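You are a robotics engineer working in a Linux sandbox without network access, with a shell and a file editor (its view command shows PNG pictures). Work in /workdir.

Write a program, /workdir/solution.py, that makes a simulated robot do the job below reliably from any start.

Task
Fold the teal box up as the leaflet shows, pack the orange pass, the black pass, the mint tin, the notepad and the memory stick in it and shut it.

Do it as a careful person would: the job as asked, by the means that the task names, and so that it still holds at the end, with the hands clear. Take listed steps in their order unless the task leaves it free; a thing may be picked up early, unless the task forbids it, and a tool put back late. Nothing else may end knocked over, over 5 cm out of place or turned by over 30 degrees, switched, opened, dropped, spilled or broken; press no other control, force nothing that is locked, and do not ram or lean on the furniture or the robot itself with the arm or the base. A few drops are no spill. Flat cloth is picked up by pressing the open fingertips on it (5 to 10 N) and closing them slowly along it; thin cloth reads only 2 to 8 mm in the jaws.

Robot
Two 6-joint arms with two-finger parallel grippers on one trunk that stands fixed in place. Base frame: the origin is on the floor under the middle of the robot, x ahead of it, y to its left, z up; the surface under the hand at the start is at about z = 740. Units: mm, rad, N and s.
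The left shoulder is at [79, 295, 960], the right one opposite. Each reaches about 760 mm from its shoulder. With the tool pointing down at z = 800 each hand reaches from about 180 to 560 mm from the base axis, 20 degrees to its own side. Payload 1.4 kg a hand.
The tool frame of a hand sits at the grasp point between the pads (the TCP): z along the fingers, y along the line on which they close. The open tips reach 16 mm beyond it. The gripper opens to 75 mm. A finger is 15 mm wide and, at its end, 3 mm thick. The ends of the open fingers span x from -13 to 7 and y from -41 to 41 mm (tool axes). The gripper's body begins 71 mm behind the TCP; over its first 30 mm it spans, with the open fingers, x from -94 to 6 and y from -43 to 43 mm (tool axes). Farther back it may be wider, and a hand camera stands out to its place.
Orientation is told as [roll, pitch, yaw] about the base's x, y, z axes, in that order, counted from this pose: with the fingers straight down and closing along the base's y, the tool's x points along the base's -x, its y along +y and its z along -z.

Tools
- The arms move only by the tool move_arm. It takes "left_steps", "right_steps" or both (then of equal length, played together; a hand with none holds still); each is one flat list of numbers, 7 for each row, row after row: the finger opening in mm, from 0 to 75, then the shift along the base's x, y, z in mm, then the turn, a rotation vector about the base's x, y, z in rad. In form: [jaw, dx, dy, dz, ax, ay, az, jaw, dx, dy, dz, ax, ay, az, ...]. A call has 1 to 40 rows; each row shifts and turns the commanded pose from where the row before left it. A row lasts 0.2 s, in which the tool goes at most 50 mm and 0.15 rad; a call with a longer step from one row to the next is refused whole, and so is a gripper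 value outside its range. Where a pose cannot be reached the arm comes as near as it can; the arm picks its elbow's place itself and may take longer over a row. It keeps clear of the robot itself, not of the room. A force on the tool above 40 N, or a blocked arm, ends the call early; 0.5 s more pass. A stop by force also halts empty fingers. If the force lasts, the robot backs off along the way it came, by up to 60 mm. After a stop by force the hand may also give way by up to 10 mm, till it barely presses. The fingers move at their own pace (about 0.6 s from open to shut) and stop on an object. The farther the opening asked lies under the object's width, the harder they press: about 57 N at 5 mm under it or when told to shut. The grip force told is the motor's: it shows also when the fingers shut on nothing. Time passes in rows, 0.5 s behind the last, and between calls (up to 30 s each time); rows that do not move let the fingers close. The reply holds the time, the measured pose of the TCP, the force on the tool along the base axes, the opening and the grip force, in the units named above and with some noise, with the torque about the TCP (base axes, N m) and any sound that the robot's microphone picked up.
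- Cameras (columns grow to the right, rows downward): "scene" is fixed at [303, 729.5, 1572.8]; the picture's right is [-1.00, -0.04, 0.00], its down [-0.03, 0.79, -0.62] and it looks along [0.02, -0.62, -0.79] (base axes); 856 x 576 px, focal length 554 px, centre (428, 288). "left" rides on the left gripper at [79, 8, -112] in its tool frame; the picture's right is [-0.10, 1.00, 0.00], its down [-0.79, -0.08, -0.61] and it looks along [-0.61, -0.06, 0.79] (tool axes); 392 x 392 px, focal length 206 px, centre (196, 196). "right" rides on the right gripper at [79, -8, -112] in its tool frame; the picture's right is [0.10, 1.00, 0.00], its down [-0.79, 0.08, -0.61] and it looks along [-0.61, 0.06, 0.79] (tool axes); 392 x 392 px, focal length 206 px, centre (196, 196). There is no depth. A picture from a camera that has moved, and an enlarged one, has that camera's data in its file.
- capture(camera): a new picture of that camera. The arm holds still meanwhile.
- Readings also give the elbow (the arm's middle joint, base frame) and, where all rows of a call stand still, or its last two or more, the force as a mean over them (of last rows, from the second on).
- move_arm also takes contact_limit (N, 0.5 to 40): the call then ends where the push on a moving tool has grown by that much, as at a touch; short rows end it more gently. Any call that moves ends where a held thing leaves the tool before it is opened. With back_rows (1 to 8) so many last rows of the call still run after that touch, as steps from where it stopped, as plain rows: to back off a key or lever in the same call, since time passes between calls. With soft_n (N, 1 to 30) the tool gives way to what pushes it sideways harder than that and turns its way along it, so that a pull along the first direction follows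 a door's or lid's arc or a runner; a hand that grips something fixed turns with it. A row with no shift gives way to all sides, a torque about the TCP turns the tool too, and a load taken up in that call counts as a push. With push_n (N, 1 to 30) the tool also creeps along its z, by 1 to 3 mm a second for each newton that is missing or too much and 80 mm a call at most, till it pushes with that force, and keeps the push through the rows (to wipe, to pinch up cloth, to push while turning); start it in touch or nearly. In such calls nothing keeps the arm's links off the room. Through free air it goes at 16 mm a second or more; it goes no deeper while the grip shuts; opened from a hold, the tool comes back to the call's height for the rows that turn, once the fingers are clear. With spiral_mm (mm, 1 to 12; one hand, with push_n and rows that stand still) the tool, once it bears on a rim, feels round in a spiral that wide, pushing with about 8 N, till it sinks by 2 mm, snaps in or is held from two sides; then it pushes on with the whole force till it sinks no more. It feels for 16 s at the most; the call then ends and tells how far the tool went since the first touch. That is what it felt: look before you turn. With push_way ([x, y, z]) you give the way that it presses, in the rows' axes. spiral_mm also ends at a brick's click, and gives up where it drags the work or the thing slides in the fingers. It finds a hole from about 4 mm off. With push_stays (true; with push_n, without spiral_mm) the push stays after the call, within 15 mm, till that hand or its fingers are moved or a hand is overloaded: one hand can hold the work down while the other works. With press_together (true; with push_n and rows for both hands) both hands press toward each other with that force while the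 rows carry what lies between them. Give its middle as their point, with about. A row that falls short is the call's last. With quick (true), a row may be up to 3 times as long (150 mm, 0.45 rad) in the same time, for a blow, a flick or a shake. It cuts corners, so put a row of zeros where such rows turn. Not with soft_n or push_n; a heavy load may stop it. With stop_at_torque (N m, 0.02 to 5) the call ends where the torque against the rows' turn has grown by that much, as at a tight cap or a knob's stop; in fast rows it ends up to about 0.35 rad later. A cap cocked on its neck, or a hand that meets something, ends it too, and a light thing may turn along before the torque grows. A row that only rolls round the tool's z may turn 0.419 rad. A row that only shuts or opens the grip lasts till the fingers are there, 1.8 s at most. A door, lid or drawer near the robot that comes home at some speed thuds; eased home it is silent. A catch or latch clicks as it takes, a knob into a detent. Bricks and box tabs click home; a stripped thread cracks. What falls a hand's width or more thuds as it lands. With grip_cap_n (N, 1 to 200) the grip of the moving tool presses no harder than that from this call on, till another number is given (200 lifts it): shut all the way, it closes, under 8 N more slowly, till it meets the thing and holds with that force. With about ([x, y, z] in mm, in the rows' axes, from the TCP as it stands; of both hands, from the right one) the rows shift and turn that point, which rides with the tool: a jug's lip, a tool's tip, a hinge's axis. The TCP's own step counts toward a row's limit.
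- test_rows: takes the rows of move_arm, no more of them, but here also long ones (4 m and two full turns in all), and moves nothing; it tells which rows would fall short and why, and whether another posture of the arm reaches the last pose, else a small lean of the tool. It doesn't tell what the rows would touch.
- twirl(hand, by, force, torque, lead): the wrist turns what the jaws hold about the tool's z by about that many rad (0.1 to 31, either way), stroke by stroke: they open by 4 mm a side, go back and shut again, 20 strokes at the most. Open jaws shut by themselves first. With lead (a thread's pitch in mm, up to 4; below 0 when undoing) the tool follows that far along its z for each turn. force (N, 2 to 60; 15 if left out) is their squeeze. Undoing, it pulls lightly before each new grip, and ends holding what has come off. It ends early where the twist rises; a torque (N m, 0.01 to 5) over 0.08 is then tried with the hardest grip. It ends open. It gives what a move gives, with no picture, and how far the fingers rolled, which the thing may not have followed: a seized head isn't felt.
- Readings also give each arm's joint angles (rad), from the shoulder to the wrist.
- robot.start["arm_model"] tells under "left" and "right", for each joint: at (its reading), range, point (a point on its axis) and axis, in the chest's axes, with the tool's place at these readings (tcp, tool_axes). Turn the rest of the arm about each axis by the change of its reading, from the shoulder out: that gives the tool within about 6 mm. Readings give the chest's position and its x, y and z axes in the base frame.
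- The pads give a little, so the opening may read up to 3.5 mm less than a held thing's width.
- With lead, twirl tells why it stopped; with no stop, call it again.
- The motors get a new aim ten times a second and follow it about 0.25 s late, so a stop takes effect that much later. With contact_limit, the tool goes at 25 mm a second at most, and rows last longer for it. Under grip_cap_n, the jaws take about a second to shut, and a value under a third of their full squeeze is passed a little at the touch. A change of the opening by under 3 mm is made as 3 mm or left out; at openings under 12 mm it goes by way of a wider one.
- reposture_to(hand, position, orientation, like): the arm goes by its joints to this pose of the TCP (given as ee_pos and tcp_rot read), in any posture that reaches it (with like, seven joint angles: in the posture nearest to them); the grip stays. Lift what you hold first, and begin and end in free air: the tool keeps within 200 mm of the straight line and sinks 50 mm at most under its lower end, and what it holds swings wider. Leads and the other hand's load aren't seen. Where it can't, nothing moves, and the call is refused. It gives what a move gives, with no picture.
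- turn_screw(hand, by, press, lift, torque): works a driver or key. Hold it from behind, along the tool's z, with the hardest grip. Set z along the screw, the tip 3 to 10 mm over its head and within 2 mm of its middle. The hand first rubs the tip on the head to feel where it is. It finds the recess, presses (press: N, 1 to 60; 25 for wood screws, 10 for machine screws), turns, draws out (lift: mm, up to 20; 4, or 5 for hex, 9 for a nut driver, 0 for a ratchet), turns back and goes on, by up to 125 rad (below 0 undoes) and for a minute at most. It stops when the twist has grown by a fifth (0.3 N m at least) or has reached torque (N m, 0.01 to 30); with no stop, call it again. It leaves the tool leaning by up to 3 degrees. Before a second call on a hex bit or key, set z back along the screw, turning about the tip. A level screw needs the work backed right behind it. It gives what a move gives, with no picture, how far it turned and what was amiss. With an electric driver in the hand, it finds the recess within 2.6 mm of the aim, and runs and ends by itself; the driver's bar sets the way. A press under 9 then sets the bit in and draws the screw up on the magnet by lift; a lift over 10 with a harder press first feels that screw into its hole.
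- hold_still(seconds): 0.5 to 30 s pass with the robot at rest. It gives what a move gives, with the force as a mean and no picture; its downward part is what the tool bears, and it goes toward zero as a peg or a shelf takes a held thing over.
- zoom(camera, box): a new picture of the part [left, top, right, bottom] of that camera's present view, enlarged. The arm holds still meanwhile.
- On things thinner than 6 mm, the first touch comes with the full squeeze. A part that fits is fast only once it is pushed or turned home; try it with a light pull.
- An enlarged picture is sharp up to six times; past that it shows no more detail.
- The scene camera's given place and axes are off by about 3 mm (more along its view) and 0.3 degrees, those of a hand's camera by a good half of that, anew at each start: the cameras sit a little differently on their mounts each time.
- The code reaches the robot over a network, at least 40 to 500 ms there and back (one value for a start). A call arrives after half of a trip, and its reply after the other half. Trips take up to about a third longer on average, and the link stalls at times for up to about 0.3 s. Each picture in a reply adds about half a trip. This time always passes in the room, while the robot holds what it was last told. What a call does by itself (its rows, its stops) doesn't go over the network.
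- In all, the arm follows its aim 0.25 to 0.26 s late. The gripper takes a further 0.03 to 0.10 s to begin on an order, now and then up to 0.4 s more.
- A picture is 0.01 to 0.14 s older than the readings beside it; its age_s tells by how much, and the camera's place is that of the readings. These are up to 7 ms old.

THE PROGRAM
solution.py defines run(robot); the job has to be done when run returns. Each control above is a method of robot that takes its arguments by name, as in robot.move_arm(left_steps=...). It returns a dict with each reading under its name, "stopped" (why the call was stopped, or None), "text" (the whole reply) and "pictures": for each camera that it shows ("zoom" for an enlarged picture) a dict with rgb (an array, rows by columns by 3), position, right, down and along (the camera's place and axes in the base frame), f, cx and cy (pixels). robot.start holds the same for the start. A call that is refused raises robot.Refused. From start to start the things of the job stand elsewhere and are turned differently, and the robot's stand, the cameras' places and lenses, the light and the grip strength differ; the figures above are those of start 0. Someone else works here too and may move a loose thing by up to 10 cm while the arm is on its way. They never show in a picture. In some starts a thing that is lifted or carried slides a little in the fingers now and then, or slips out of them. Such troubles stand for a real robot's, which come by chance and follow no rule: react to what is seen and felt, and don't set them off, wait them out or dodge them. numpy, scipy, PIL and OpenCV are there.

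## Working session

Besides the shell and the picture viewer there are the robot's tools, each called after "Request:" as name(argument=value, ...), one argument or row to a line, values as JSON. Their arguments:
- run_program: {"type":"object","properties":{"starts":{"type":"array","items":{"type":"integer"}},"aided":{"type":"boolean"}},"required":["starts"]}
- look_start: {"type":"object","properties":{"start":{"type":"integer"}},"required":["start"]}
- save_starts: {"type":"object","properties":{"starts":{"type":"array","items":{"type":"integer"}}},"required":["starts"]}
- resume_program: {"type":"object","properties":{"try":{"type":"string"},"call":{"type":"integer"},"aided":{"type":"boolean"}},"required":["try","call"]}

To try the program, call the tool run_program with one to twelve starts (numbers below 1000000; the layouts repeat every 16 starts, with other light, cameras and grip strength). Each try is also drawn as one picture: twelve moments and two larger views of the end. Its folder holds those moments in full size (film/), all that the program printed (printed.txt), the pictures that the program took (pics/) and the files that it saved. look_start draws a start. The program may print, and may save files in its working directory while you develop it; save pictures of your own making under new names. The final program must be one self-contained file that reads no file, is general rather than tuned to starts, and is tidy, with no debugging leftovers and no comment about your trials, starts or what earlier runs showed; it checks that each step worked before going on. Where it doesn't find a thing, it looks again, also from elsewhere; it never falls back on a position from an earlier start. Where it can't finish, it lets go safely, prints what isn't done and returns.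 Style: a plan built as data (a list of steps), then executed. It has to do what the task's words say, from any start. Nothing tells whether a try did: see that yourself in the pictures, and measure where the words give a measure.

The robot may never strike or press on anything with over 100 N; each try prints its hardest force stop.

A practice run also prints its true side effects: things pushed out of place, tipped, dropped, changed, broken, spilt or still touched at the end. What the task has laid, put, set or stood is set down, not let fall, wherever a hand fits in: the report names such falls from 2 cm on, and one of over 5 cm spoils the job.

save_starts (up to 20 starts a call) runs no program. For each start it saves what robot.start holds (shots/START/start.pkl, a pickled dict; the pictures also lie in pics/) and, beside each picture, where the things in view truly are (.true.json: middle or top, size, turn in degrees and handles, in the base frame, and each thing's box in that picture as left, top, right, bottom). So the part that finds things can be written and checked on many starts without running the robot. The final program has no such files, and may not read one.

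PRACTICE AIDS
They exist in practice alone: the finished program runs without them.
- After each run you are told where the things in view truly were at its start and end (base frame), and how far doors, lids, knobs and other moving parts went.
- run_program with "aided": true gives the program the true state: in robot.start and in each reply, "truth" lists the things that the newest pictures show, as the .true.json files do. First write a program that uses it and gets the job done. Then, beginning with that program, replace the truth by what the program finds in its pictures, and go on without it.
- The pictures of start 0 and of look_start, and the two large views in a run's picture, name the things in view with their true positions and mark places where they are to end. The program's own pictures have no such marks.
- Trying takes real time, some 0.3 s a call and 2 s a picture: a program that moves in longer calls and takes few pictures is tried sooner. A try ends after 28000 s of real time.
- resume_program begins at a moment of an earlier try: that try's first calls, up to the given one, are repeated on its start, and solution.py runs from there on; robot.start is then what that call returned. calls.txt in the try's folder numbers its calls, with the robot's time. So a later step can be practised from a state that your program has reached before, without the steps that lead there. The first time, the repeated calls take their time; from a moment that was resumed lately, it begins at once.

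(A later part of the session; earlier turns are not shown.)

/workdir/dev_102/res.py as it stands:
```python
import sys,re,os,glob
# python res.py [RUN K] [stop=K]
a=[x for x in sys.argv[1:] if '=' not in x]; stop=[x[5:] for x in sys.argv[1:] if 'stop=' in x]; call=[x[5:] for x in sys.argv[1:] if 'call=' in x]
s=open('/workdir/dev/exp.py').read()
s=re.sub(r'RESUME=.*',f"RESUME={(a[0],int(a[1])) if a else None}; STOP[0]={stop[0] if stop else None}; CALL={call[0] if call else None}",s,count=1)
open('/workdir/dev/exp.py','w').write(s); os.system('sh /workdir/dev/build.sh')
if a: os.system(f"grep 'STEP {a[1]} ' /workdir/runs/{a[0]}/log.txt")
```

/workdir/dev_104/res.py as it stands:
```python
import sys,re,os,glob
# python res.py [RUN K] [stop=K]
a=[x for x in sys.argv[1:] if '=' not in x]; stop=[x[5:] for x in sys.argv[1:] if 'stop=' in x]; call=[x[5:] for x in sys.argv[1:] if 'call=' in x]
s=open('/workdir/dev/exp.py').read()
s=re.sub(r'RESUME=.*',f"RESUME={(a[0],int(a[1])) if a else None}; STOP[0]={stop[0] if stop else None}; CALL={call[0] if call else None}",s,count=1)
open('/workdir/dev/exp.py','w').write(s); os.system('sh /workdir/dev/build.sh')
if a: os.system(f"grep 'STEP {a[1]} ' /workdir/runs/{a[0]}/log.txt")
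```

```bash
cd /workdir/dev; cat work.py
```

```text
# ---------------------------------------------------------------- getting the box and the hands ready

class Job:
    """The robot at its table."""

    def __init__(self, robot):
        self.body, self.room = Body(robot), Room(Box(HOME))
        self.hands = Hands(self.body, self.room)
        self.eyes = Eyes(self.hands)
        self.content, self.doubted = 0.0, HOME
        self.done, self.ahead, self.chosen, self.failed = [], [], [], []

    def settle(self, step):
        """The best strokes for a step. Where the arms lack room for it or for those ahead, the box is slid first."""
        for slides_left in range(4, -1, -1):
            box, tasks = Box(HOME, self.room.box.angles), []
            for coming in {id(coming): coming for coming in [step] + self.ahead}.values():
                tasks.append(coming.ways(box, self.room))
                box = box.folded(coming.result)
            for ways in filter(None, tasks[0]):
                ways.dislikes += [0.4 * self.failed.count(stroke.how) for stroke in ways.strokes]
            here = [self.hands.best(*task, self.room.box.frame @ inv(HOME)) for task in tasks]
            score = min(map(score_of, here)) if self.room.safe(self.room.box.frame) > 0 else -1
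            flat = self.room.box.angles["back wall"] < 6
            frame = self.better_place(tasks, score) if score < self.content and slides_left and flat else None
            say(" settle", np.round([h[0] for h in here], 2).tolist(), *[f"{s.hand[0]}{s.how}" for s in here[0][1]], "" if frame is None else xyyaw(frame))
            if frame is None:
                break
            self.slide(frame)
            self.content = 0.08 * slides_left
        if not here[0][1]:
            raise Trouble("the arms have no room")
        self.content, self.ahead, self.chosen = min(here[0][0] - 0.15, 0.3), [], [stroke.how for stroke in here[0][1]]
        return here[0][1]

    def path_to(self, frame):
        """The box's states on its way to a frame."""
        box, middle = self.room.box, pose((0, 110, 0))
        return [box] + [Box(step @ inv(middle), box.angles) for step in between(box.frame @ middle, frame @ middle, 40, 0.2, 2)]

    def better_place(self, tasks, score):
        """The frame at which the box best suits some tasks, if getting it there is worth it."""
        room, hands, options = self.room, self.hands, []
        square = np.pi * np.round(yaw_of(room.box.frame) / np.pi)
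        things = {name: footprint(name, frame) for name, frame in room.things.items() if frame[2, 3] == TABLE}
        for x, y, yaw in grid(range(335, 520, 20), range(-180, 181, 30), np.radians((-20, -10, 0, 10, 20))):
            frame = flat_pose(x, y, square + yaw)
            if room.safe(frame) > 20 and distance(room.box.frame, frame, 0) < 220 and distance(room.box.frame, frame) > 10:
                near = [name for name, points in things.items() if room.box.distances(put(room.box.frame @ inv(frame), points)).min() < 16]
                cost = 0.06 + distance(room.box.frame, frame, 250) / 1000 + 0.2 * len(near)
                options += [(1 - cost, cost, frame)] * ("leaflet" not in near)
        for ways in filter(None, sum(tasks, ())):
            options = [(min(hope, hands.hope(ways, frame @ inv(HOME)) - cost), cost, frame) for hope, cost, frame in options]
            options = [option for option in options if option[0] > max(score, -0.4)]
        best = (score, None)
        for k, (hope, cost, frame) in enumerate(sorted(options, key=score_of, reverse=True)):
            if hope < best[0] + 0.05 or k >= (16 if best[0] > 0.2 else 150):
                break
            cleared = room.in_the_way(self.path_to(frame)[1:])
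            for task in tasks:
                if hope > best[0] + 0.05:
                    hope = min(hope, hands.best(*task, frame @ inv(HOME), cleared)[0] - cost)
            if hope > best[0] + 0.05 and all(self.free_spots(name, self.path_to(frame)) for name in cleared):
                best = (hope, frame)
        return best[1]

    def slide(self, frame):
        """Slides the box to a frame, with one hand pressed on its floor and the other on its lid."""
        hands = self.hands
        for name in self.room.in_the_way(self.path_to(frame)[1:]):
            self.eyes.inspect(name)
            self.bring(name, self.path_to(frame))
        boxes = self.path_to(frame)
        score, pair = hands.best(presses("lid", grid((-60, 0, 60), (200, 275)), boxes, 9, 4),
                                 presses("floor", grid((-55, 0, 55), (-45, 10)), boxes, 9, 4), np.eye(4))
        say(" slide", round(score, 2), *[f"{s.hand[0]}{s.how}" for s in pair])
        if not pair or self.room.in_the_way(boxes[1:], 3):
            raise Trouble("the hands can't slide the box")
        hands.arrive({s.hand: s.come[0].pose for s in pair}, dict.fromkeys(HANDS, 0))
        hands.together({s.hand: s.press[0].landing() for s in pair})
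        for k in [*range(1, len(boxes)), -1, -1, -1]:
            ends = {s.hand: (hands.arm[s.hand].goal, s.press[k].pose) for s in pair}
            rows = max(distance(*poses, 0) for poses in ends.values()) // 8 + 1
            if k > 0 or max(np.hypot(*hands.lag(hand)[:2]) for hand in HANDS) > 4:
                for hand, arm in hands.arm.items():
                    arm.trim[:2] += np.clip(0.8 * hands.lag(hand)[:2], -10, 10)
                hands.together({s.hand: [s.press[k]._replace(pose=p, pace=12) for p in between(*ends[s.hand], 99, 9, rows)] for s in pair})
        for arm in hands.arm.values():
            arm.trim = np.zeros(6)
        hands.together({s.hand: [s.press[-1]._replace(push=s.press[0].push)] * 2 + s.press[-1].lifting() + [s.press[-1].hover(85)] for s in pair})
        self.room.box = boxes[-1]
        self.eyes.see()

    def approach(self, step):
        """Takes the hands over the start of a step's strokes, and gives the strokes as aimed by a look from there."""
        strokes = self.settle(step)
        for _ in range(3):
            planned, goals = self.room.box, {s.hand: s.come[0].pose for s in strokes}
            far = lambda: max(distance(self.hands.arm[s.hand].goal, goals[s.hand]) for s in strokes) > 60
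            unseen = far()
            self.hands.only(goals, {s.hand: s.jaw for s in strokes})
            if unseen:
                self.eyes.see()
            if np.abs(self.room.box.corners() - planned.corners()).max() > 14:
                strokes = self.settle(step)
            elif not far():
                break
        self.hands.only({s.hand: s.come[0].pose for s in strokes}, {s.hand: s.jaw for s in strokes})
        return [s.placed(s.hand, self.eyes.move_for(s.hand)) for s in strokes]

    def take_hold(self, step):
        """Has one hand hold the box and takes the other to its work."""
        work, hold = self.approach(step)
        point = hold.press[0]
        if hold.jaw:
            shut = point._replace(jaw=1)
            self.hands.follow(hold.hand, hold.come + [point.clear(FREE, 10)] * 2 + [shut.clear(FREE)] * 6 + [shut], grip_cap_n=20)
        else:
            self.hands.follow(hold.hand, hold.come + point.landing())
        self.hands.follow(work.hand, work.come)
        return work, hold

    def let_go(self, work, hold):
        self.hands.relax(work.hand, work.leave)
        point = hold.press[0]
        self.hands.relax(hold.hand, ([point.clear(FREE)._replace(jaw=hold.jaw)] * 4 if hold.jaw else point.lifting()) + hold.come)

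    def suited(self, name, frames, boxes, least):
        """The best of some frames for a thing, in easy reach and clear of the box in some states, each with a dislike."""
        room, spots = self.room, []
        for frame in frames:
            points = footprint(name, frame)
            others = min(off_block(points, thing, SIZES[other]).min() for other, thing in room.things.items() if other != name)
            from_box = min(box.distances(points).min() for box in boxes)
            if min(others, from_box) > least and frame[0, 3] >= max(room.edge + 40, 260) and room.span[0] <= frame[1, 3] <= room.span[1]:
                spots.append((frame, (max(130 - from_box, 0) + max(50 - others, 0) + max(stretch(frame) - 490, 0)) / 150 + abs(frame[0, 3] - 400) / 700))
        return sorted(spots, key=lambda spot: spot[1])[:5]

    def free_spots(self, name, boxes):
        """Frames on the table to which a thing may be carried, each with a dislike."""
        now = self.room.things[name]
        arm = self.hands.arm[nearer(now[:3, 3])]
        places = grid(range(270, 565, 25), arm.side * np.arange(max(np.multiply(self.room.span, arm.side)), 150, -35))
        spots = []
        for turn in (0, -0.6, 0.6, np.pi / 2):
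            frames = [flat_pose(*place, yaw_of(now) + turn + np.radians(bearing(arm, place) - bearing(arm, now[:, 3]))) for place in places]
            spots += [(frame, dislike + abs(turn) / 5) for frame, dislike in self.suited(name, [f for f in frames if stretch(f) < 520], boxes, 20)]
        return spots

    def bring(self, name, boxes=None):
        """Puts a thing where it is easy to take, clear of the box; one that no hand can grip is drawn along the table."""
        hands, room, frame = self.hands, self.room, self.room.things[name]
        boxes = boxes or [room.box.folded({"back wall": 0, "lid": 0})]
        if not self.carry(name, self.free_spots(name, boxes)) and frame[2, 3] == TABLE:
            goals = self.suited(name, [pose(80 * rot(turn * UP)[:, 0]) @ frame for turn in np.radians(range(0, 360, 30))], boxes, 8)[:3]
            heading = bearing(hands.arm[nearer(frame[:3, 3])], frame[:, 3])
            for work in hands.best(drags(room.box, name, frame, heading, goals), None, np.eye(4))[1] if goals else ():
                say(" drag", name, work.how)
                hands.only({work.hand: work.come[0].pose}, {work.hand: 0})
                top, end = work.press
                hands.follow(work.hand, top.landing() + [end] + end.lifting() + [end.hover()])
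                room.things[name] = pose(gap(top.pose, end.pose)[:3] * (1, 1, 0)) @ frame

    def carry(self, name, goals):
        """Carries a thing to one of some frames. Tells whether a hand had room for that."""
        hands, room, eyes = self.hands, self.room, self.eyes
        packed = {other: frame for other, frame in room.things.items() if frame[2, 3] > TABLE and other != name}
        ways = carries(room.box, name, room.things[name], goals, packed.items()) if goals else None
        strokes = hands.best(ways, None, np.eye(4), packed)[1] if ways else []
        if not strokes:
            return False
        (work,) = strokes
        hand, arm, (_, goal) = work.hand, hands.arm[work.hand], work.how
        say(" carry", name, hand, work.how[0], "lean", np.degrees(np.arccos(-work.take[0].pose[2, 2])).round(), xyyaw(goal).round())
        take, up = self.pick(name, work)
        width, lay, over, other = arm.width, work.lay[0], work.over[0], hands.arm[OTHER[hand]]
        load = put(inv(take.pose), footprint(name, room.things[name]))
        path = hands.route(hand, up.pose, over.pose, width, balls(other, other.goal, 75)[0], load, [name])[1]
        if self.body.move({hand: [up._replace(pace=8)] + [Point(step, pace=25) for step in path] + [over]}):
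            self.body.anchor(hand)
            lay, over, goal = take, up, room.things[name]
        elif goal[2, 3] > TABLE:
            planned = room.box.frame
            eyes.see(visits=0)
            goal, lay = room.box.frame @ inv(planned) @ goal, lay.placed(eyes.move_for(hand, planned))
        hands.follow(hand, [over, lay.clear(24 * UP, 10)])
        arm.trim[:2] += np.clip(hands.lag(hand)[:2], -4, 4)
        hands.follow(hand, [lay.clear(9 * UP, 6), lay._replace(pace=3), lay])
        if arm.width < width - 9:
            raise Trouble(f"the {name} slipped out")
        room.things[name] = goal
        room.laid.add(name)
        lay = lay.clear(-UP * min(hands.lag(hand)[2] + 1, 0))
        hands.follow(hand, [lay] + [lay._replace(jaw=arm.width + 8)] * 4)
        hands.follow(hand, [lay.clear(20 * UP, 6), over, over.hover(95)._replace(jaw=75)])
        view = eyes.take(hand)
        for other in packed:
            eyes.spot(other, view)
        if not eyes.spot(name, view):
            eyes.inspect(name)
        return True

    def pick(self, name, work):
        """Grips a thing after a last look at it. Gives the point of the grip, and one above it."""
        hands, room, (width, _) = self.hands, self.room, work.how
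        planned = room.things[name]
        hands.only({work.hand: work.come[0].pose}, {work.hand: 75})
        likeness = self.eyes.spot(name, self.eyes.take(work.hand), 0.5)
        seen = min((room.things[name] @ pose(r=rot(half * UP)) for half in (0, np.pi)), key=lambda frame: distance(frame, planned))
        stayed = distance(seen, planned, 50) < 15
        if likeness < 0.8:
            # A poor match can only confirm the place; failing that, it takes two close looks that agree.
            stayed = likeness and distance(seen, planned, 0) < 10 or distance(self.doubted, planned, 0) < 10
            seen = self.doubted = room.things[name] = planned
        if not stayed:
            raise Trouble(f"the {name} may have moved")
        take, up = (point.placed(seen @ inv(planned)) for point in work.take + work.come)
        wide = min(width + (10 if seen[2, 3] > TABLE else 24), 75)
        room.laid.discard(name)
        hands.follow(work.hand, [point._replace(jaw=wide) for point in (up, up, take.clear(22 * UP), take.clear(FREE, 4), take.clear(FREE))])
        hands.follow(work.hand, [take.clear(FREE)._replace(jaw=0)] * 7, grip_cap_n=10)
        say("  grip", hands.arm[work.hand].width, hands.lag(work.hand).round())
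        held, (_, breadth, height) = hands.arm[work.hand].width, SIZES[name]
        fits_on_its_side = abs(held - height) < 2 and breadth < 40
        if abs(held - width) > 7 and not fits_on_its_side:
            raise Trouble(f"the {name} isn't gripped as meant")
        return take, up if seen[2, 3] > TABLE else take.hover(36)


# ---------------------------------------------------------------- the steps

@dataclass
class Step:
    """Something to do to a part of the box, or to a thing. Ahead counts the later steps that the box's place should suit too."""
    name: str
    peak: float = 0
    enough: float = 0
    ahead: int = 0
    tries = 6

    @property
    def names(self):
        return FRONT[1:] if self.name == "wall top" else (self.name,)

    @property
    def result(self):
        return dict.fromkeys(self.names, (rest_after(self.peak) + 4) / len(self.names))

    @property
    def ranges(self):
        return {self.names: (0, rest_after(self.peak) + 16)}

    def lack(self, room):
        """By how much the step falls short of being done."""
        return self.enough - sum(room.box.angles[name] for name in self.names)

    def check(self, job, expected):
        job.room.box = job.room.box.folded(expected)
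        angles = job.room.box.angles
< truncated lines 262-432 >
...[self.name]
                to_rim = put(wall, (LENGTH[self.name], 0, -CARD / 2)) - tip
                width = min(max(to_rim @ across, to_rim @ wall[:3, 2] / min(across @ wall[:3, 2], -0.3)) + slack, 75)
                heel = vec(-np.clip(20 * r[2, 0], -6, 6), -np.sign(r[:, 1] @ outward) * (width / 2 + 3 * np.clip((110 - bend) / 40, 0, 1)), 16)
                push = np.clip((bend - least) / 10, 0, 5) * (normal if slack > 5 else normal * UP) - backing * outward
                roll.append(Point(at(tip, r, heel), push, 5, state, normal, width))
            # the fingertips' place and height, their swing outward and along the wall, the pace, the jaws
            astride = [Point(at(put(crease, (out, side * 45, height)), leaning(crease, yaw, swing, side * tilt)), FREE, pace, done, FREE, jaw, PALM)
                       for out, height, swing, tilt, pace, jaw in ((0, 12, 11, 0, 3, 6.5), (-3.4, 10, 0, 0, 1, 6.5), (-3.4, 14, 0, 0, 6, 13),
                       (-3.4, 18, 0, 10, 6, 13), (-3.4, 23, 0, 21, 6, 13), (-3.4, 18, 0, 21, 6, None), (-3.4, 24, 0, 21, 6, 24))]
            first = roll[0].clear(-15 * roll[0].way * (1, 1, 0))
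            strokes.append(Stroke(75, (*FRONT, "left front ear", "right front ear", "palm"), 0, (yaw,), come=[first.hover(125), first], roll=roll,
                                  pinch=astride[:2], tilt=astride[2:5], seat=astride[5:6], leave=astride[6:] * 3 + [astride[6].hover(95)]))
        return Ways(strokes), floor_holds(box, done)

    def do(self, job):
        work, hold = job.take_hold(self)
        hands, hand, arm = job.hands, work.hand, job.hands.arm[work.hand]
        hands.follow(hand, work.roll, grip_cap_n=20)
        say("  roll", arm.width, *map(tangle, FRONT), hands.lag(hand).round())
        for again in (False, True, True) if np.hypot(*hands.lag(hand)[:2]) < 11 else ():
            if 14 <= arm.width < 30 or not again:
                hands.follow(hand, [work.pinch[0]._replace(jaw=arm.width + 12)] * 4 * again + work.pinch[:1] * 4, grip_cap_n=36)
                say("  swung", arm.width, *map(tangle, FRONT), hands.lag(hand).round())
                hands.follow(hand, work.pinch[1:] * 3)
                say("  pinch", arm.width, *map(tangle, FRONT), hands.lag(hand).round())
        if arm.width < 14 and hands.lag(hand)[2] > -27:
            hands.follow(hand, [work.pinch[1]._replace(jaw=13)] * 3)
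            hands.follow(hand, work.tilt)
            self.seat(hands, arm, work.seat[0])
        else:
            work.leave = [work.roll[-1].clear(FREE)._replace(jaw=75)] * 4 + work.come[:1]
        job.let_go(work, hold)
        self.check(job, {self.name: 55, "wall top": 50, "inner wall": 50})

    def seat(self, hands, arm, point):
        """Presses the wall's top till the tabs click, while a light grip keeps them over their slots."""
        def press(jaw, cap):
            raised = point.clear(5 * UP, 6)
            hands.follow(arm.hand, [raised] + [raised._replace(jaw=13)] * 3 + [raised._replace(jaw=jaw)] * 5, grip_cap_n=cap)
            hands.follow(arm.hand, [point._replace(push=-force * UP) for force in (0, 24, 24, 28, 28, 31, 31, 0)])
            say("  seat", jaw, arm.width, arm.squeeze, *map(tangle, FRONT), hands.body.heard)

        for jaw, cap in [(6.5, 12), (8.8, 36), (0, 12)] * 4:
            if hands.body.heard.count("click") < 2:
                press(jaw, cap)
        press(10, 36)

    def check(self, job, expected):
        if "click" in job.body.heard:
            job.room.box = job.room.box.folded(LATCHED)
            job.eyes.see()
        else:
            super().check(job, expected)
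            if job.room.box.angles[self.name] > 80:
                job.room.box = job.room.box.folded({"wall top": 60, "inner wall": 95})


class RaiseBack(Step):
    """One hand takes the lid by a wing and draws it up, and the back wall with it, so that its crease gives."""
    result = {"back wall": 14, "lid": -3}
    ranges = {"back wall": (0, 45)}

    def ways(self, box, room):
        crease, strokes = box.creases[self.name], []
        for wing, last in grid(("left lid wing", "right lid wing"), (0, 12, 24)):
            def point(back, pull, jaw):
                state = box.folded({self.name: back})
                r = leaning(crease, 180, np.interp(back, (0, 80), (-15, last)), 0)
                spot = put(state.poses[wing], (30, 8 if "left" in wing else -8, 0))
                return Point(at(spot, r, (0, 0, 6)), state.poses["lid"][:3, :3] @ (pull, 0, pull), 8, state, FREE, jaw)
            first, end = point(box.angles[self.name], 0, 28), point(22, 0, 28)
            lift = [point(back, pull, 1) for back, pull in ((15, 2), (30, 2), (45, 2), (self.peak, 2), (40, 0), (22, 0))]
            strokes.append(Stroke(28, [wing], (24 - last) / 150, (wing, last), come=[first.clear(-60 * first.pose[:3, 2]), first],
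                                  lift=lift, leave=[end] * 4 + [end.clear(-70 * end.pose[:3, 2])]))
        return Ways(strokes), floor_holds(box, lift[3].box, 20, grid((-60, 0, 60), (-35, 0)))

    def do(self, job):
        work, hold = job.take_hold(self)
        job.hands.follow(work.hand, [work.come[-1]._replace(jaw=1)] * 5, grip_cap_n=20)
        job.hands.follow(work.hand, work.lift)
        job.let_go(work, hold)
        self.check(job, self.result)


class StandBack(Step):
    """One hand pushes the lid till the back wall stands upright, and keeps it there a while; the other holds the box down."""
    result = {"back wall": 42, "lid": 0}
    ranges = {"back wall": (10, 70), "lid": (-10, 20)}

    def ways(self, box, room):
        strokes = []
        for dislike, how, _, come, swing in lid_pushes(box, lid_path(box)[:-2]):
            strokes.append(Stroke(0, LID, dislike, how, come=come, swing=swing, leave=[point.clear(FREE, 10) for point in (come + swing)[::-1]]))
        return Ways(strokes), floor_holds(box, swing[-1].box, 20, grid((-60, 0, 60), (-35, 0)))

    def do(self, job):
        work, hold = job.take_hold(self)
        job.hands.follow(work.hand, work.swing)
        job.body.wait(5)
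        say("  stood", lstate(), job.hands.lag(work.hand).round())
        job.let_go(work, hold)
        self.check(job, self.result)


@dataclass
class Fetch:
    """A thing that lies at the end of the arms' reach is put nearer."""
    name: str
    ahead, tries, result = 0, 5, {}

    def lack(self, room):
        return float(stretch(room.things[self.name]) > 535)

    def do(self, job):
        job.eyes.inspect(self.name)
        job.bring(self.name)
        job.eyes.inspect(self.name)

    def check(self, job, expected):
        job.eyes.see()
        job.eyes.inspect(self.name)


@dataclass
class Pack(Fetch):
    """A hand lays a thing on the box's floor, at a place and a yaw of the box's axes, clear of the lid's wings and flap."""
    place: tuple
    yaw: float
    tries = 8

    def goals(self, frame):
        return [(frame @ pose((*self.place, CARD), rot(np.radians(self.yaw + half) * UP)), 0) for half in (0, 180)]

    def ways(self, box, room):
        goals = self.goals(box.frame)
        return carries(box, self.name, goals[0][0], goals[:1], hands=[nearer(room.things[self.name][:3, 3])]), None

    def lack(self, room):
        u, v, _ = put(inv(room.box.frame), footprint(self.name, room.things[self.name])).T
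        return max(np.abs(u).max() - 94, -76 - v.min(), v.max() - 88, self.name not in room.laid)

    def do(self, job):
        def spare(frame):
            points = footprint(self.name, self.goals(frame)[0][0])
            return min([6] + [off_block(points, room.things[other], size).min() for other in room.laid - {self.name} for size in blocks(other)])

        room = job.room
        job.eyes.inspect(self.name)
        frames = [room.box.frame @ pose((aside, 0, 0)) for aside in range(-6, 7, 2)]
        if not job.carry(self.name, self.goals(max(frames, key=lambda frame: spare(frame) - distance(frame, room.box.frame) / 3))):
            job.bring(self.name)


class Shut(Step):
    """One hand pushes the back wall up and the lid over; the other holds the front wall, then tucks the flap in behind it."""
    result = dict.fromkeys((*LID, "left back ear", "right back ear"), 91)
    ranges = {("back wall", "lid"): (0, 184), "back wall": (0, 92), "lid": (-10, 94)}
    names, tries = ("back wall", "lid"), 4

    def ways(self, box, room):
        return Ways(list(self.swings(box))), Ways(list(self.tucks(box)))

    def swings(self, box):
        back, lid = box.angles["back wall"], box.angles["lid"]
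        bent = [(back, lid, 145), (max(back, 70), lid, 145), (92, 58, 145), (91, 58, 110)]
        steps, behind, palm = (lid_path(box), 50, ()) if lid < 12 else (bent, 130, ("palm",))
        for dislike, how, point, come, swing in lid_pushes(box, steps + [(90, 57, 60)], behind):
            shut = [point(90, angle, 60)._replace(pace=3) for angle in (65, 67, 72, 76, 81, 86, 91)]
            yield Stroke(0, LID + palm, dislike, how, come=come, swing=swing, lower=shut[:5], shut=shut[5:])

    def tucks(self, box):
        front = box.creases["front wall"]
        # the fingertips' place before the front wall and their height, their push, their pace
        path = ((16, 70, 0, 10), (26, 105, 0, 10), (5, 102.5, 0, 6), (-16.5, 87, 3.5, 6), (-15, 73, 3, 3), (-13.5, 63, 3, 3),
                (-12, 61, 2, 2.5), (8, 66.5, 0, 4), (58, 98, 0, 15))
        for how in grid((-90, 90), (-18, 0, 18), (-45, 0, 45)):
            yaw, tilt, along = how
            r = leaning(front, yaw, -47, tilt)
            press = Point(tiptoe(put(front, (-3.6, along, 55.5)), r), -15 * UP, 8, box)
            points = [Point(at(put(front, (out, along, height)), r), -force * front[:3, 0], pace, box) for out, height, force, pace in path]
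            yield Stroke(0, (*FRONT, "left front ear", "right front ear"), abs(tilt) / 100 + abs(along) / 500, how,
                         come=[press.hover(100)], rise=points[:2], tuck=points[2:7], leave=points[7:], press=[press])

    def do(self, job):
        work, hold = job.take_hold(self)
        hands = job.hands
        hands.follow(work.hand, work.swing)
        say("  swing", lstate(), hands.lag(work.hand).round())
        tucked = hands.lag(work.hand)[2] > -18 and self.tuck(job, work, hold)
        hands.follow(hold.hand, hold.leave)
        if tucked:
            hands.follow(work.hand, work.shut + [work.shut[-1]._replace(push=-10 * UP)] * 2)
            job.body.wait(12)
            say("  91", lstate(), hands.lag(work.hand).round())
            hands.relax(work.hand, work.shut[-1].lifting())
        hands.relax(work.hand, [point.clear(FREE) for point in (work.come + work.swing)[::-1]])
        self.check(job, self.result if tucked else {"back wall": 35, "lid": 30})

    def tuck(self, job, work, hold):
        """Brings the lid down while a finger pushes the flap in, the farther the longer it stands on the wall. Tells if it went in."""
        def sunk():
            return hands.lag(work.hand)[2] > max(-6, hands.lag(hold.hand)[2] - 12)

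        hands, arm = job.hands, job.hands.arm[work.hand]
        job.room.box = job.room.box.folded({"back wall": 90, "lid": 57})
        job.eyes.see({"lid": (48, 66)}, visits=0)
        plate, late = job.room.box.poses["lid"], np.radians(np.clip(56.5 - job.room.box.angles["lid"], -3, 3))
        work.lower, work.shut = ([point.placed(pose(113 * late * plate[:3, 2])) for point in part] for part in (work.lower, work.shut))
        hands.follow(hold.hand, [hold.press[0].clear(3 * UP)] + hold.rise)
        for lid, flap in zip(work.lower, hold.tuck):
            hands.together({work.hand: [lid], hold.hand: [flap]})
            if hands.lag(work.hand)[2] < -1 and lid.box.angles["lid"] < 74:
                arm.trim[2] = max(arm.trim[2] + hands.lag(work.hand)[2] - 1, -12)
                hands.follow(work.hand, [lid])
            say("  tuck", lstate(), hands.lag(work.hand).round(), hands.lag(hold.hand).round())
        for more in range(4, 29, 4):
            if not sunk():
                hands.together({work.hand: [work.lower[2]], hold.hand: [flap.placed(pose(more * unit(flap.push)))] * 2})
                hands.follow(work.hand, [lid])
                say("  more", lstate(), hands.lag(work.hand).round(), hands.lag(hold.hand).round())
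        if sunk():
            return True
        hands.relax(work.hand, work.swing[-1:])
        return False


PACKING = [
    Pack("orange pass", place=(-55, -21), yaw=0),
    Pack("black pass", place=(55, -21), yaw=0),
    Pack("mint tin", place=(-37, 56), yaw=0),
    Pack("notepad", place=(39, 56), yaw=0),
    Pack("memory stick", place=(0, -10), yaw=90),
]
EARS = [
    Push("left front ear", peak=142, enough=74, ahead=1),
    Push("left back ear", peak=158, enough=87),
    Push("right front ear", peak=137, enough=74, ahead=1),
    Push("right back ear", peak=158, enough=87),
]
WINGS = [
    Fold("right lid wing", peak=157, enough=87),
    Fold("left lid wing", peak=161, enough=87),
]
# A step that comes a second time is looked at afresh, and done again only if it has come undone.
PLAN = [
    *[Fetch(step.name) for step in PACKING],
    Fold("right side", peak=112, enough=50, ahead=1),
    Push("right side", peak=155, enough=86),
    Fold("left side", peak=112, enough=50, ahead=1),
    Push("left side", peak=155, enough=86),
    *EARS,
    Fold("wall top", peak=112, enough=48, ahead=6),
    *EARS,
    RaiseFront("front wall", peak=80, enough=25),
    RollIn("front wall", enough=265),
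    *WINGS,
    Fold("lid flap", peak=133, enough=72),
    *WINGS,
    RaiseBack("back wall", peak=58, enough=8, ahead=12),
    StandBack("back wall", enough=28),
    *PACKING,
    *PACKING,
    Shut("lid", enough=174),
]


def run(robot):
    job, plan = Job(robot), copy.deepcopy(PLAN)
    try:
        job.eyes.survey()
        execute(job, plan)
    except Exception as trouble:
        print(f"Not done: {', '.join(f'{type(step).__name__} {step.name}' for step in plan)}; {trouble}.")
        job.hands.retreat()


def execute(job, plan):
    """Takes the steps off the plan as they get done."""
    while plan:
        step = plan[0]
        if stage(job, plan): return  # DEV
        job.content, job.failed = 0.55, []
        job.ahead = [coming for coming in plan[1:1 + step.ahead] if coming not in job.done]
        doubtful = step in job.done
        for _ in range(step.tries):
            try:
                if doubtful:
                    step.check(job, {})
                if step.lack(job.room) <= 0:
                    break
                doubtful = False
                step.do(job)
            except Trouble:
                say("TROUBLE", sys.exc_info()[1])
                doubtful = True
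                job.failed += job.chosen
                job.hands.retreat()
        if step.lack(job.room) > 6:
            raise Trouble(f"the {step.name} doesn't stay as it should")
        job.done.append(plan.pop(0))
    job.hands.only()
```

```bash
cd /workdir/dev; python res.py; cat sm.py; cat final.py; head -c 600 ../solution.py; tail -30 ../solution.py
```

```text
import sys,glob,re
# compact summary of runs: python sm.py 077
for d in sorted(glob.glob(f'/workdir/runs/{sys.argv[1]}*'),key=lambda d:int(d.split('start')[1])):
    L=open(d+'/log.txt').read().split('\n'); out=[]; cur=None; last=''
    for l in L:
        m=re.match(r'\[\d+\] STEP (\d+) (\w+) (.*) t ',l)
        if m:
            if cur and cur[1]: out.append(cur[0]+':'+cur[1]+last)
            cur=[m[1],'']; last=''; continue
        w=l.split()[1:2]
        if not w or not cur: continue
        c={'slide':'s','lift':'l','bend':'b','push':'p','front':'f','roll':'r','seat':'.','carry':'c','drag':'D','swing':'w','TROUBLE':'!','STOP':'X'}.get(w[0],'')
        if w[0]=='route' and float(l.split()[-1])<-0.05: c='R'
        cur[1]+=c
        m=re.search(r'[A-Za-z]+-?\d+~\d+(\((-?\d+)\)!?)?',l)
        if w[0]=='see' and m and cur[1][-1:] in 'lbpfw' : last=(m[2] or '?')+('!' if m[0][-1]=='!' else '')
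    if cur: out.append(cur[0]+':'+cur[1]+last)
    print(d.split('start')[1],*out,'|',*[l[:90] for l in L if re.match(r'[\w.]+(Error|Trouble|Refused)',l)],L[-2].split('END')[-1])
"""builds the final /workdir/solution.py (no harness)"""
import re, ast, builtins, sys
DOC = '''"""Folds the teal box up, packs the five things in it and shuts it.

The program first finds the flat box and learns the errors of its arms and cameras from pictures of it. Then it works through
PLAN, at the end of this file. For each step it picks the stroke that leaves the arms most room (sliding the box if need be),
makes it, and looks at the result; a step that fell short is done again.

Lengths are in mm, forces in N and the creases' angles in degrees. A pose or a frame is a 4 x 4 matrix in the base's axes.
"""

'''
src = ''.join(open(f'/workdir/dev/{n}.py').read() + '\n' for n in 'geo arms box room moves eyes survey things look ways work'.split())
lines = [l for l in src.split('\n') if not l.strip().startswith('say(') and not l.rstrip().endswith('# DEV')]
text = DOC + '\n'.join(lines)
text = re.sub(r'\n+(# -{20,})', r'\n\n\n\1', text)
text = re.sub(r'\n{4,}', '\n\n\n', text).rstrip() + '\n'
tree = ast.parse(text)
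defined = set(dir(builtins))
for node in ast.walk(tree):
    if isinstance(node, (ast.FunctionDef, ast.ClassDef)): defined.add(node.name)
    elif isinstance(node, ast.Name) and isinstance(node.ctx, ast.Store): defined.add(node.id)
    elif isinstance(node, ast.arg): defined.add(node.arg)
    elif isinstance(node, ast.alias): defined.add((node.asname or node.name).split('.')[0])
used = {n.id for n in ast.walk(tree) if isinstance(n, ast.Name) and isinstance(n.ctx, ast.Load)}
attrs = {n.attr for n in ast.walk(tree) if isinstance(n, ast.Attribute) and isinstance(n.ctx, ast.Load)}
print('undefined', used - defined)
print('unused', sorted(defined - set(dir(builtins)) - used - attrs))
print('attrs only stored', sorted({n.attr for n in ast.walk(tree) if isinstance(n, ast.Attribute) and isinstance(n.ctx, ast.Store)} - attrs))
import symtable
def walk(t):
    for s in t.get_symbols():
        if t.get_type() != 'module' and s.is_global() and s.is_referenced() and s.get_name() not in top and s.get_name() not in dir(builtins): print('global missing', t.get_name(), s.get_name())
    for c in t.get_children(): walk(c)
table = symtable.symtable(text, 'solution.py', 'exec')
top = {s.get_name() for s in table.get_symbols() if s.is_assigned() or s.is_imported() or s.is_namespace()}
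walk(table)
open(sys.argv[1] if len(sys.argv) > 1 else '/workdir/solution.py', 'w').write(text)
print(len(text.split('\n')), 'lines; longest', max(map(len, text.split('\n'))))
import contextlib
import copy
import functools
import itertools
import re
from dataclasses import dataclass
from typing import NamedTuple

import cv2
import numpy as np
from numpy.lib.stride_tricks import sliding_window_view
from scipy.optimize import least_squares
from scipy.spatial.distance import cdist
from scipy.spatial.transform import Rotation

HANDS = ("left", "right")
TABLE = 740.0
CARD = 3.0
DOWN = np.diag([-1.0, 1.0, -1.0])
TIP = np.array([0, 0, 16.0])
UP = np.array([0, 0, 1.0])
FREE = np.zeros(3)


# ---------------------------------------------------------------- geometry

def vec(    ang={}
    if SPY.truth:
        tb,ang=true_box([t for v in VIEWS[-len(views):] for t in v['truth']],box)
        out.append('e'+ints(gap(WORLD[0]@tb.frame,box.frame)[[0,1,5]]*(1,1,57)))
    out+=[v.camera[0]+ints(put(c,v.pivot)-v.pivot) for v,c in zip(views,corrections) if v.camera!='scene']
    groups=[tuple(np.atleast_1d(k)) for k in ranges]
    for g in groups+[g for g in [(n,) for n in NAMES[1:] if n not in FRONT[1:]]+[FRONT[1:]] if g not in groups]:
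        w=np.r_[0,0,np.isin(NAMES,g)]; a=sum(box.angles[n] for n in g); t=sum(ang[n] for n in g) if all(n in ang for n in g) else None
        if g in groups or t is not None and abs(t-a)>5: out.append(f"{SHORT[g[0]]}{a:.0f}~{np.sqrt(w@cov@w):.0f}"+(f"({t:.0f})" if t is not None else '')+('!' if t is not None and abs(t-a)>8 else ''))
    say(*out)
def spotted(name,view,s,frame):
    T={t['name']:t for t in SPY.truth or []}.get(name)
    if frame is not None and s>.5: say('  spot',name[:3],view.camera[0],round(s,2),ints(xyyaw(frame)),'e'+ints((inv(WORLD[0])@frame)[:2,3]-T['centre'][:2])+f" z{T['centre'][2]:.0f}" if T else '')
STOP=[None]
def stage(job,plan):
    k=len(PLAN)-len(plan); pickle.dump((SPY.n,(job,plan,WORLD[0])),open(f'ck_{k}.pkl','wb'))
    say('STEP',k,type(plan[0]).__name__,plan[0].name,'t',round(job.body.reply['clock']),'cpu',round(time.process_time()))
    return k==STOP[0]

RESUME=None; STOP[0]=None; CALL=None
def main(robot):
    if RESUME:
        job,_,WORLD[0]=begin(robot,f"{RESUME[0]}/ck_{RESUME[1]}.pkl"); job.body.robot=SPY; K=RESUME[1]; plan=copy.deepcopy(PLAN); job.done=plan[:K]; plan=plan[K:]
        if CALL:
            SPY.n=CALL; job.body.take(robot.start)
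            for h,a in job.body.arm.items(): a.jaw=a.width; job.body.anchor(h)
            job.body.wait(20); plan[0].check(job,{})
    else:
        begin(robot); job=Job(SPY); plan=copy.deepcopy(PLAN); job.eyes.survey()
    execute(job,plan)
```

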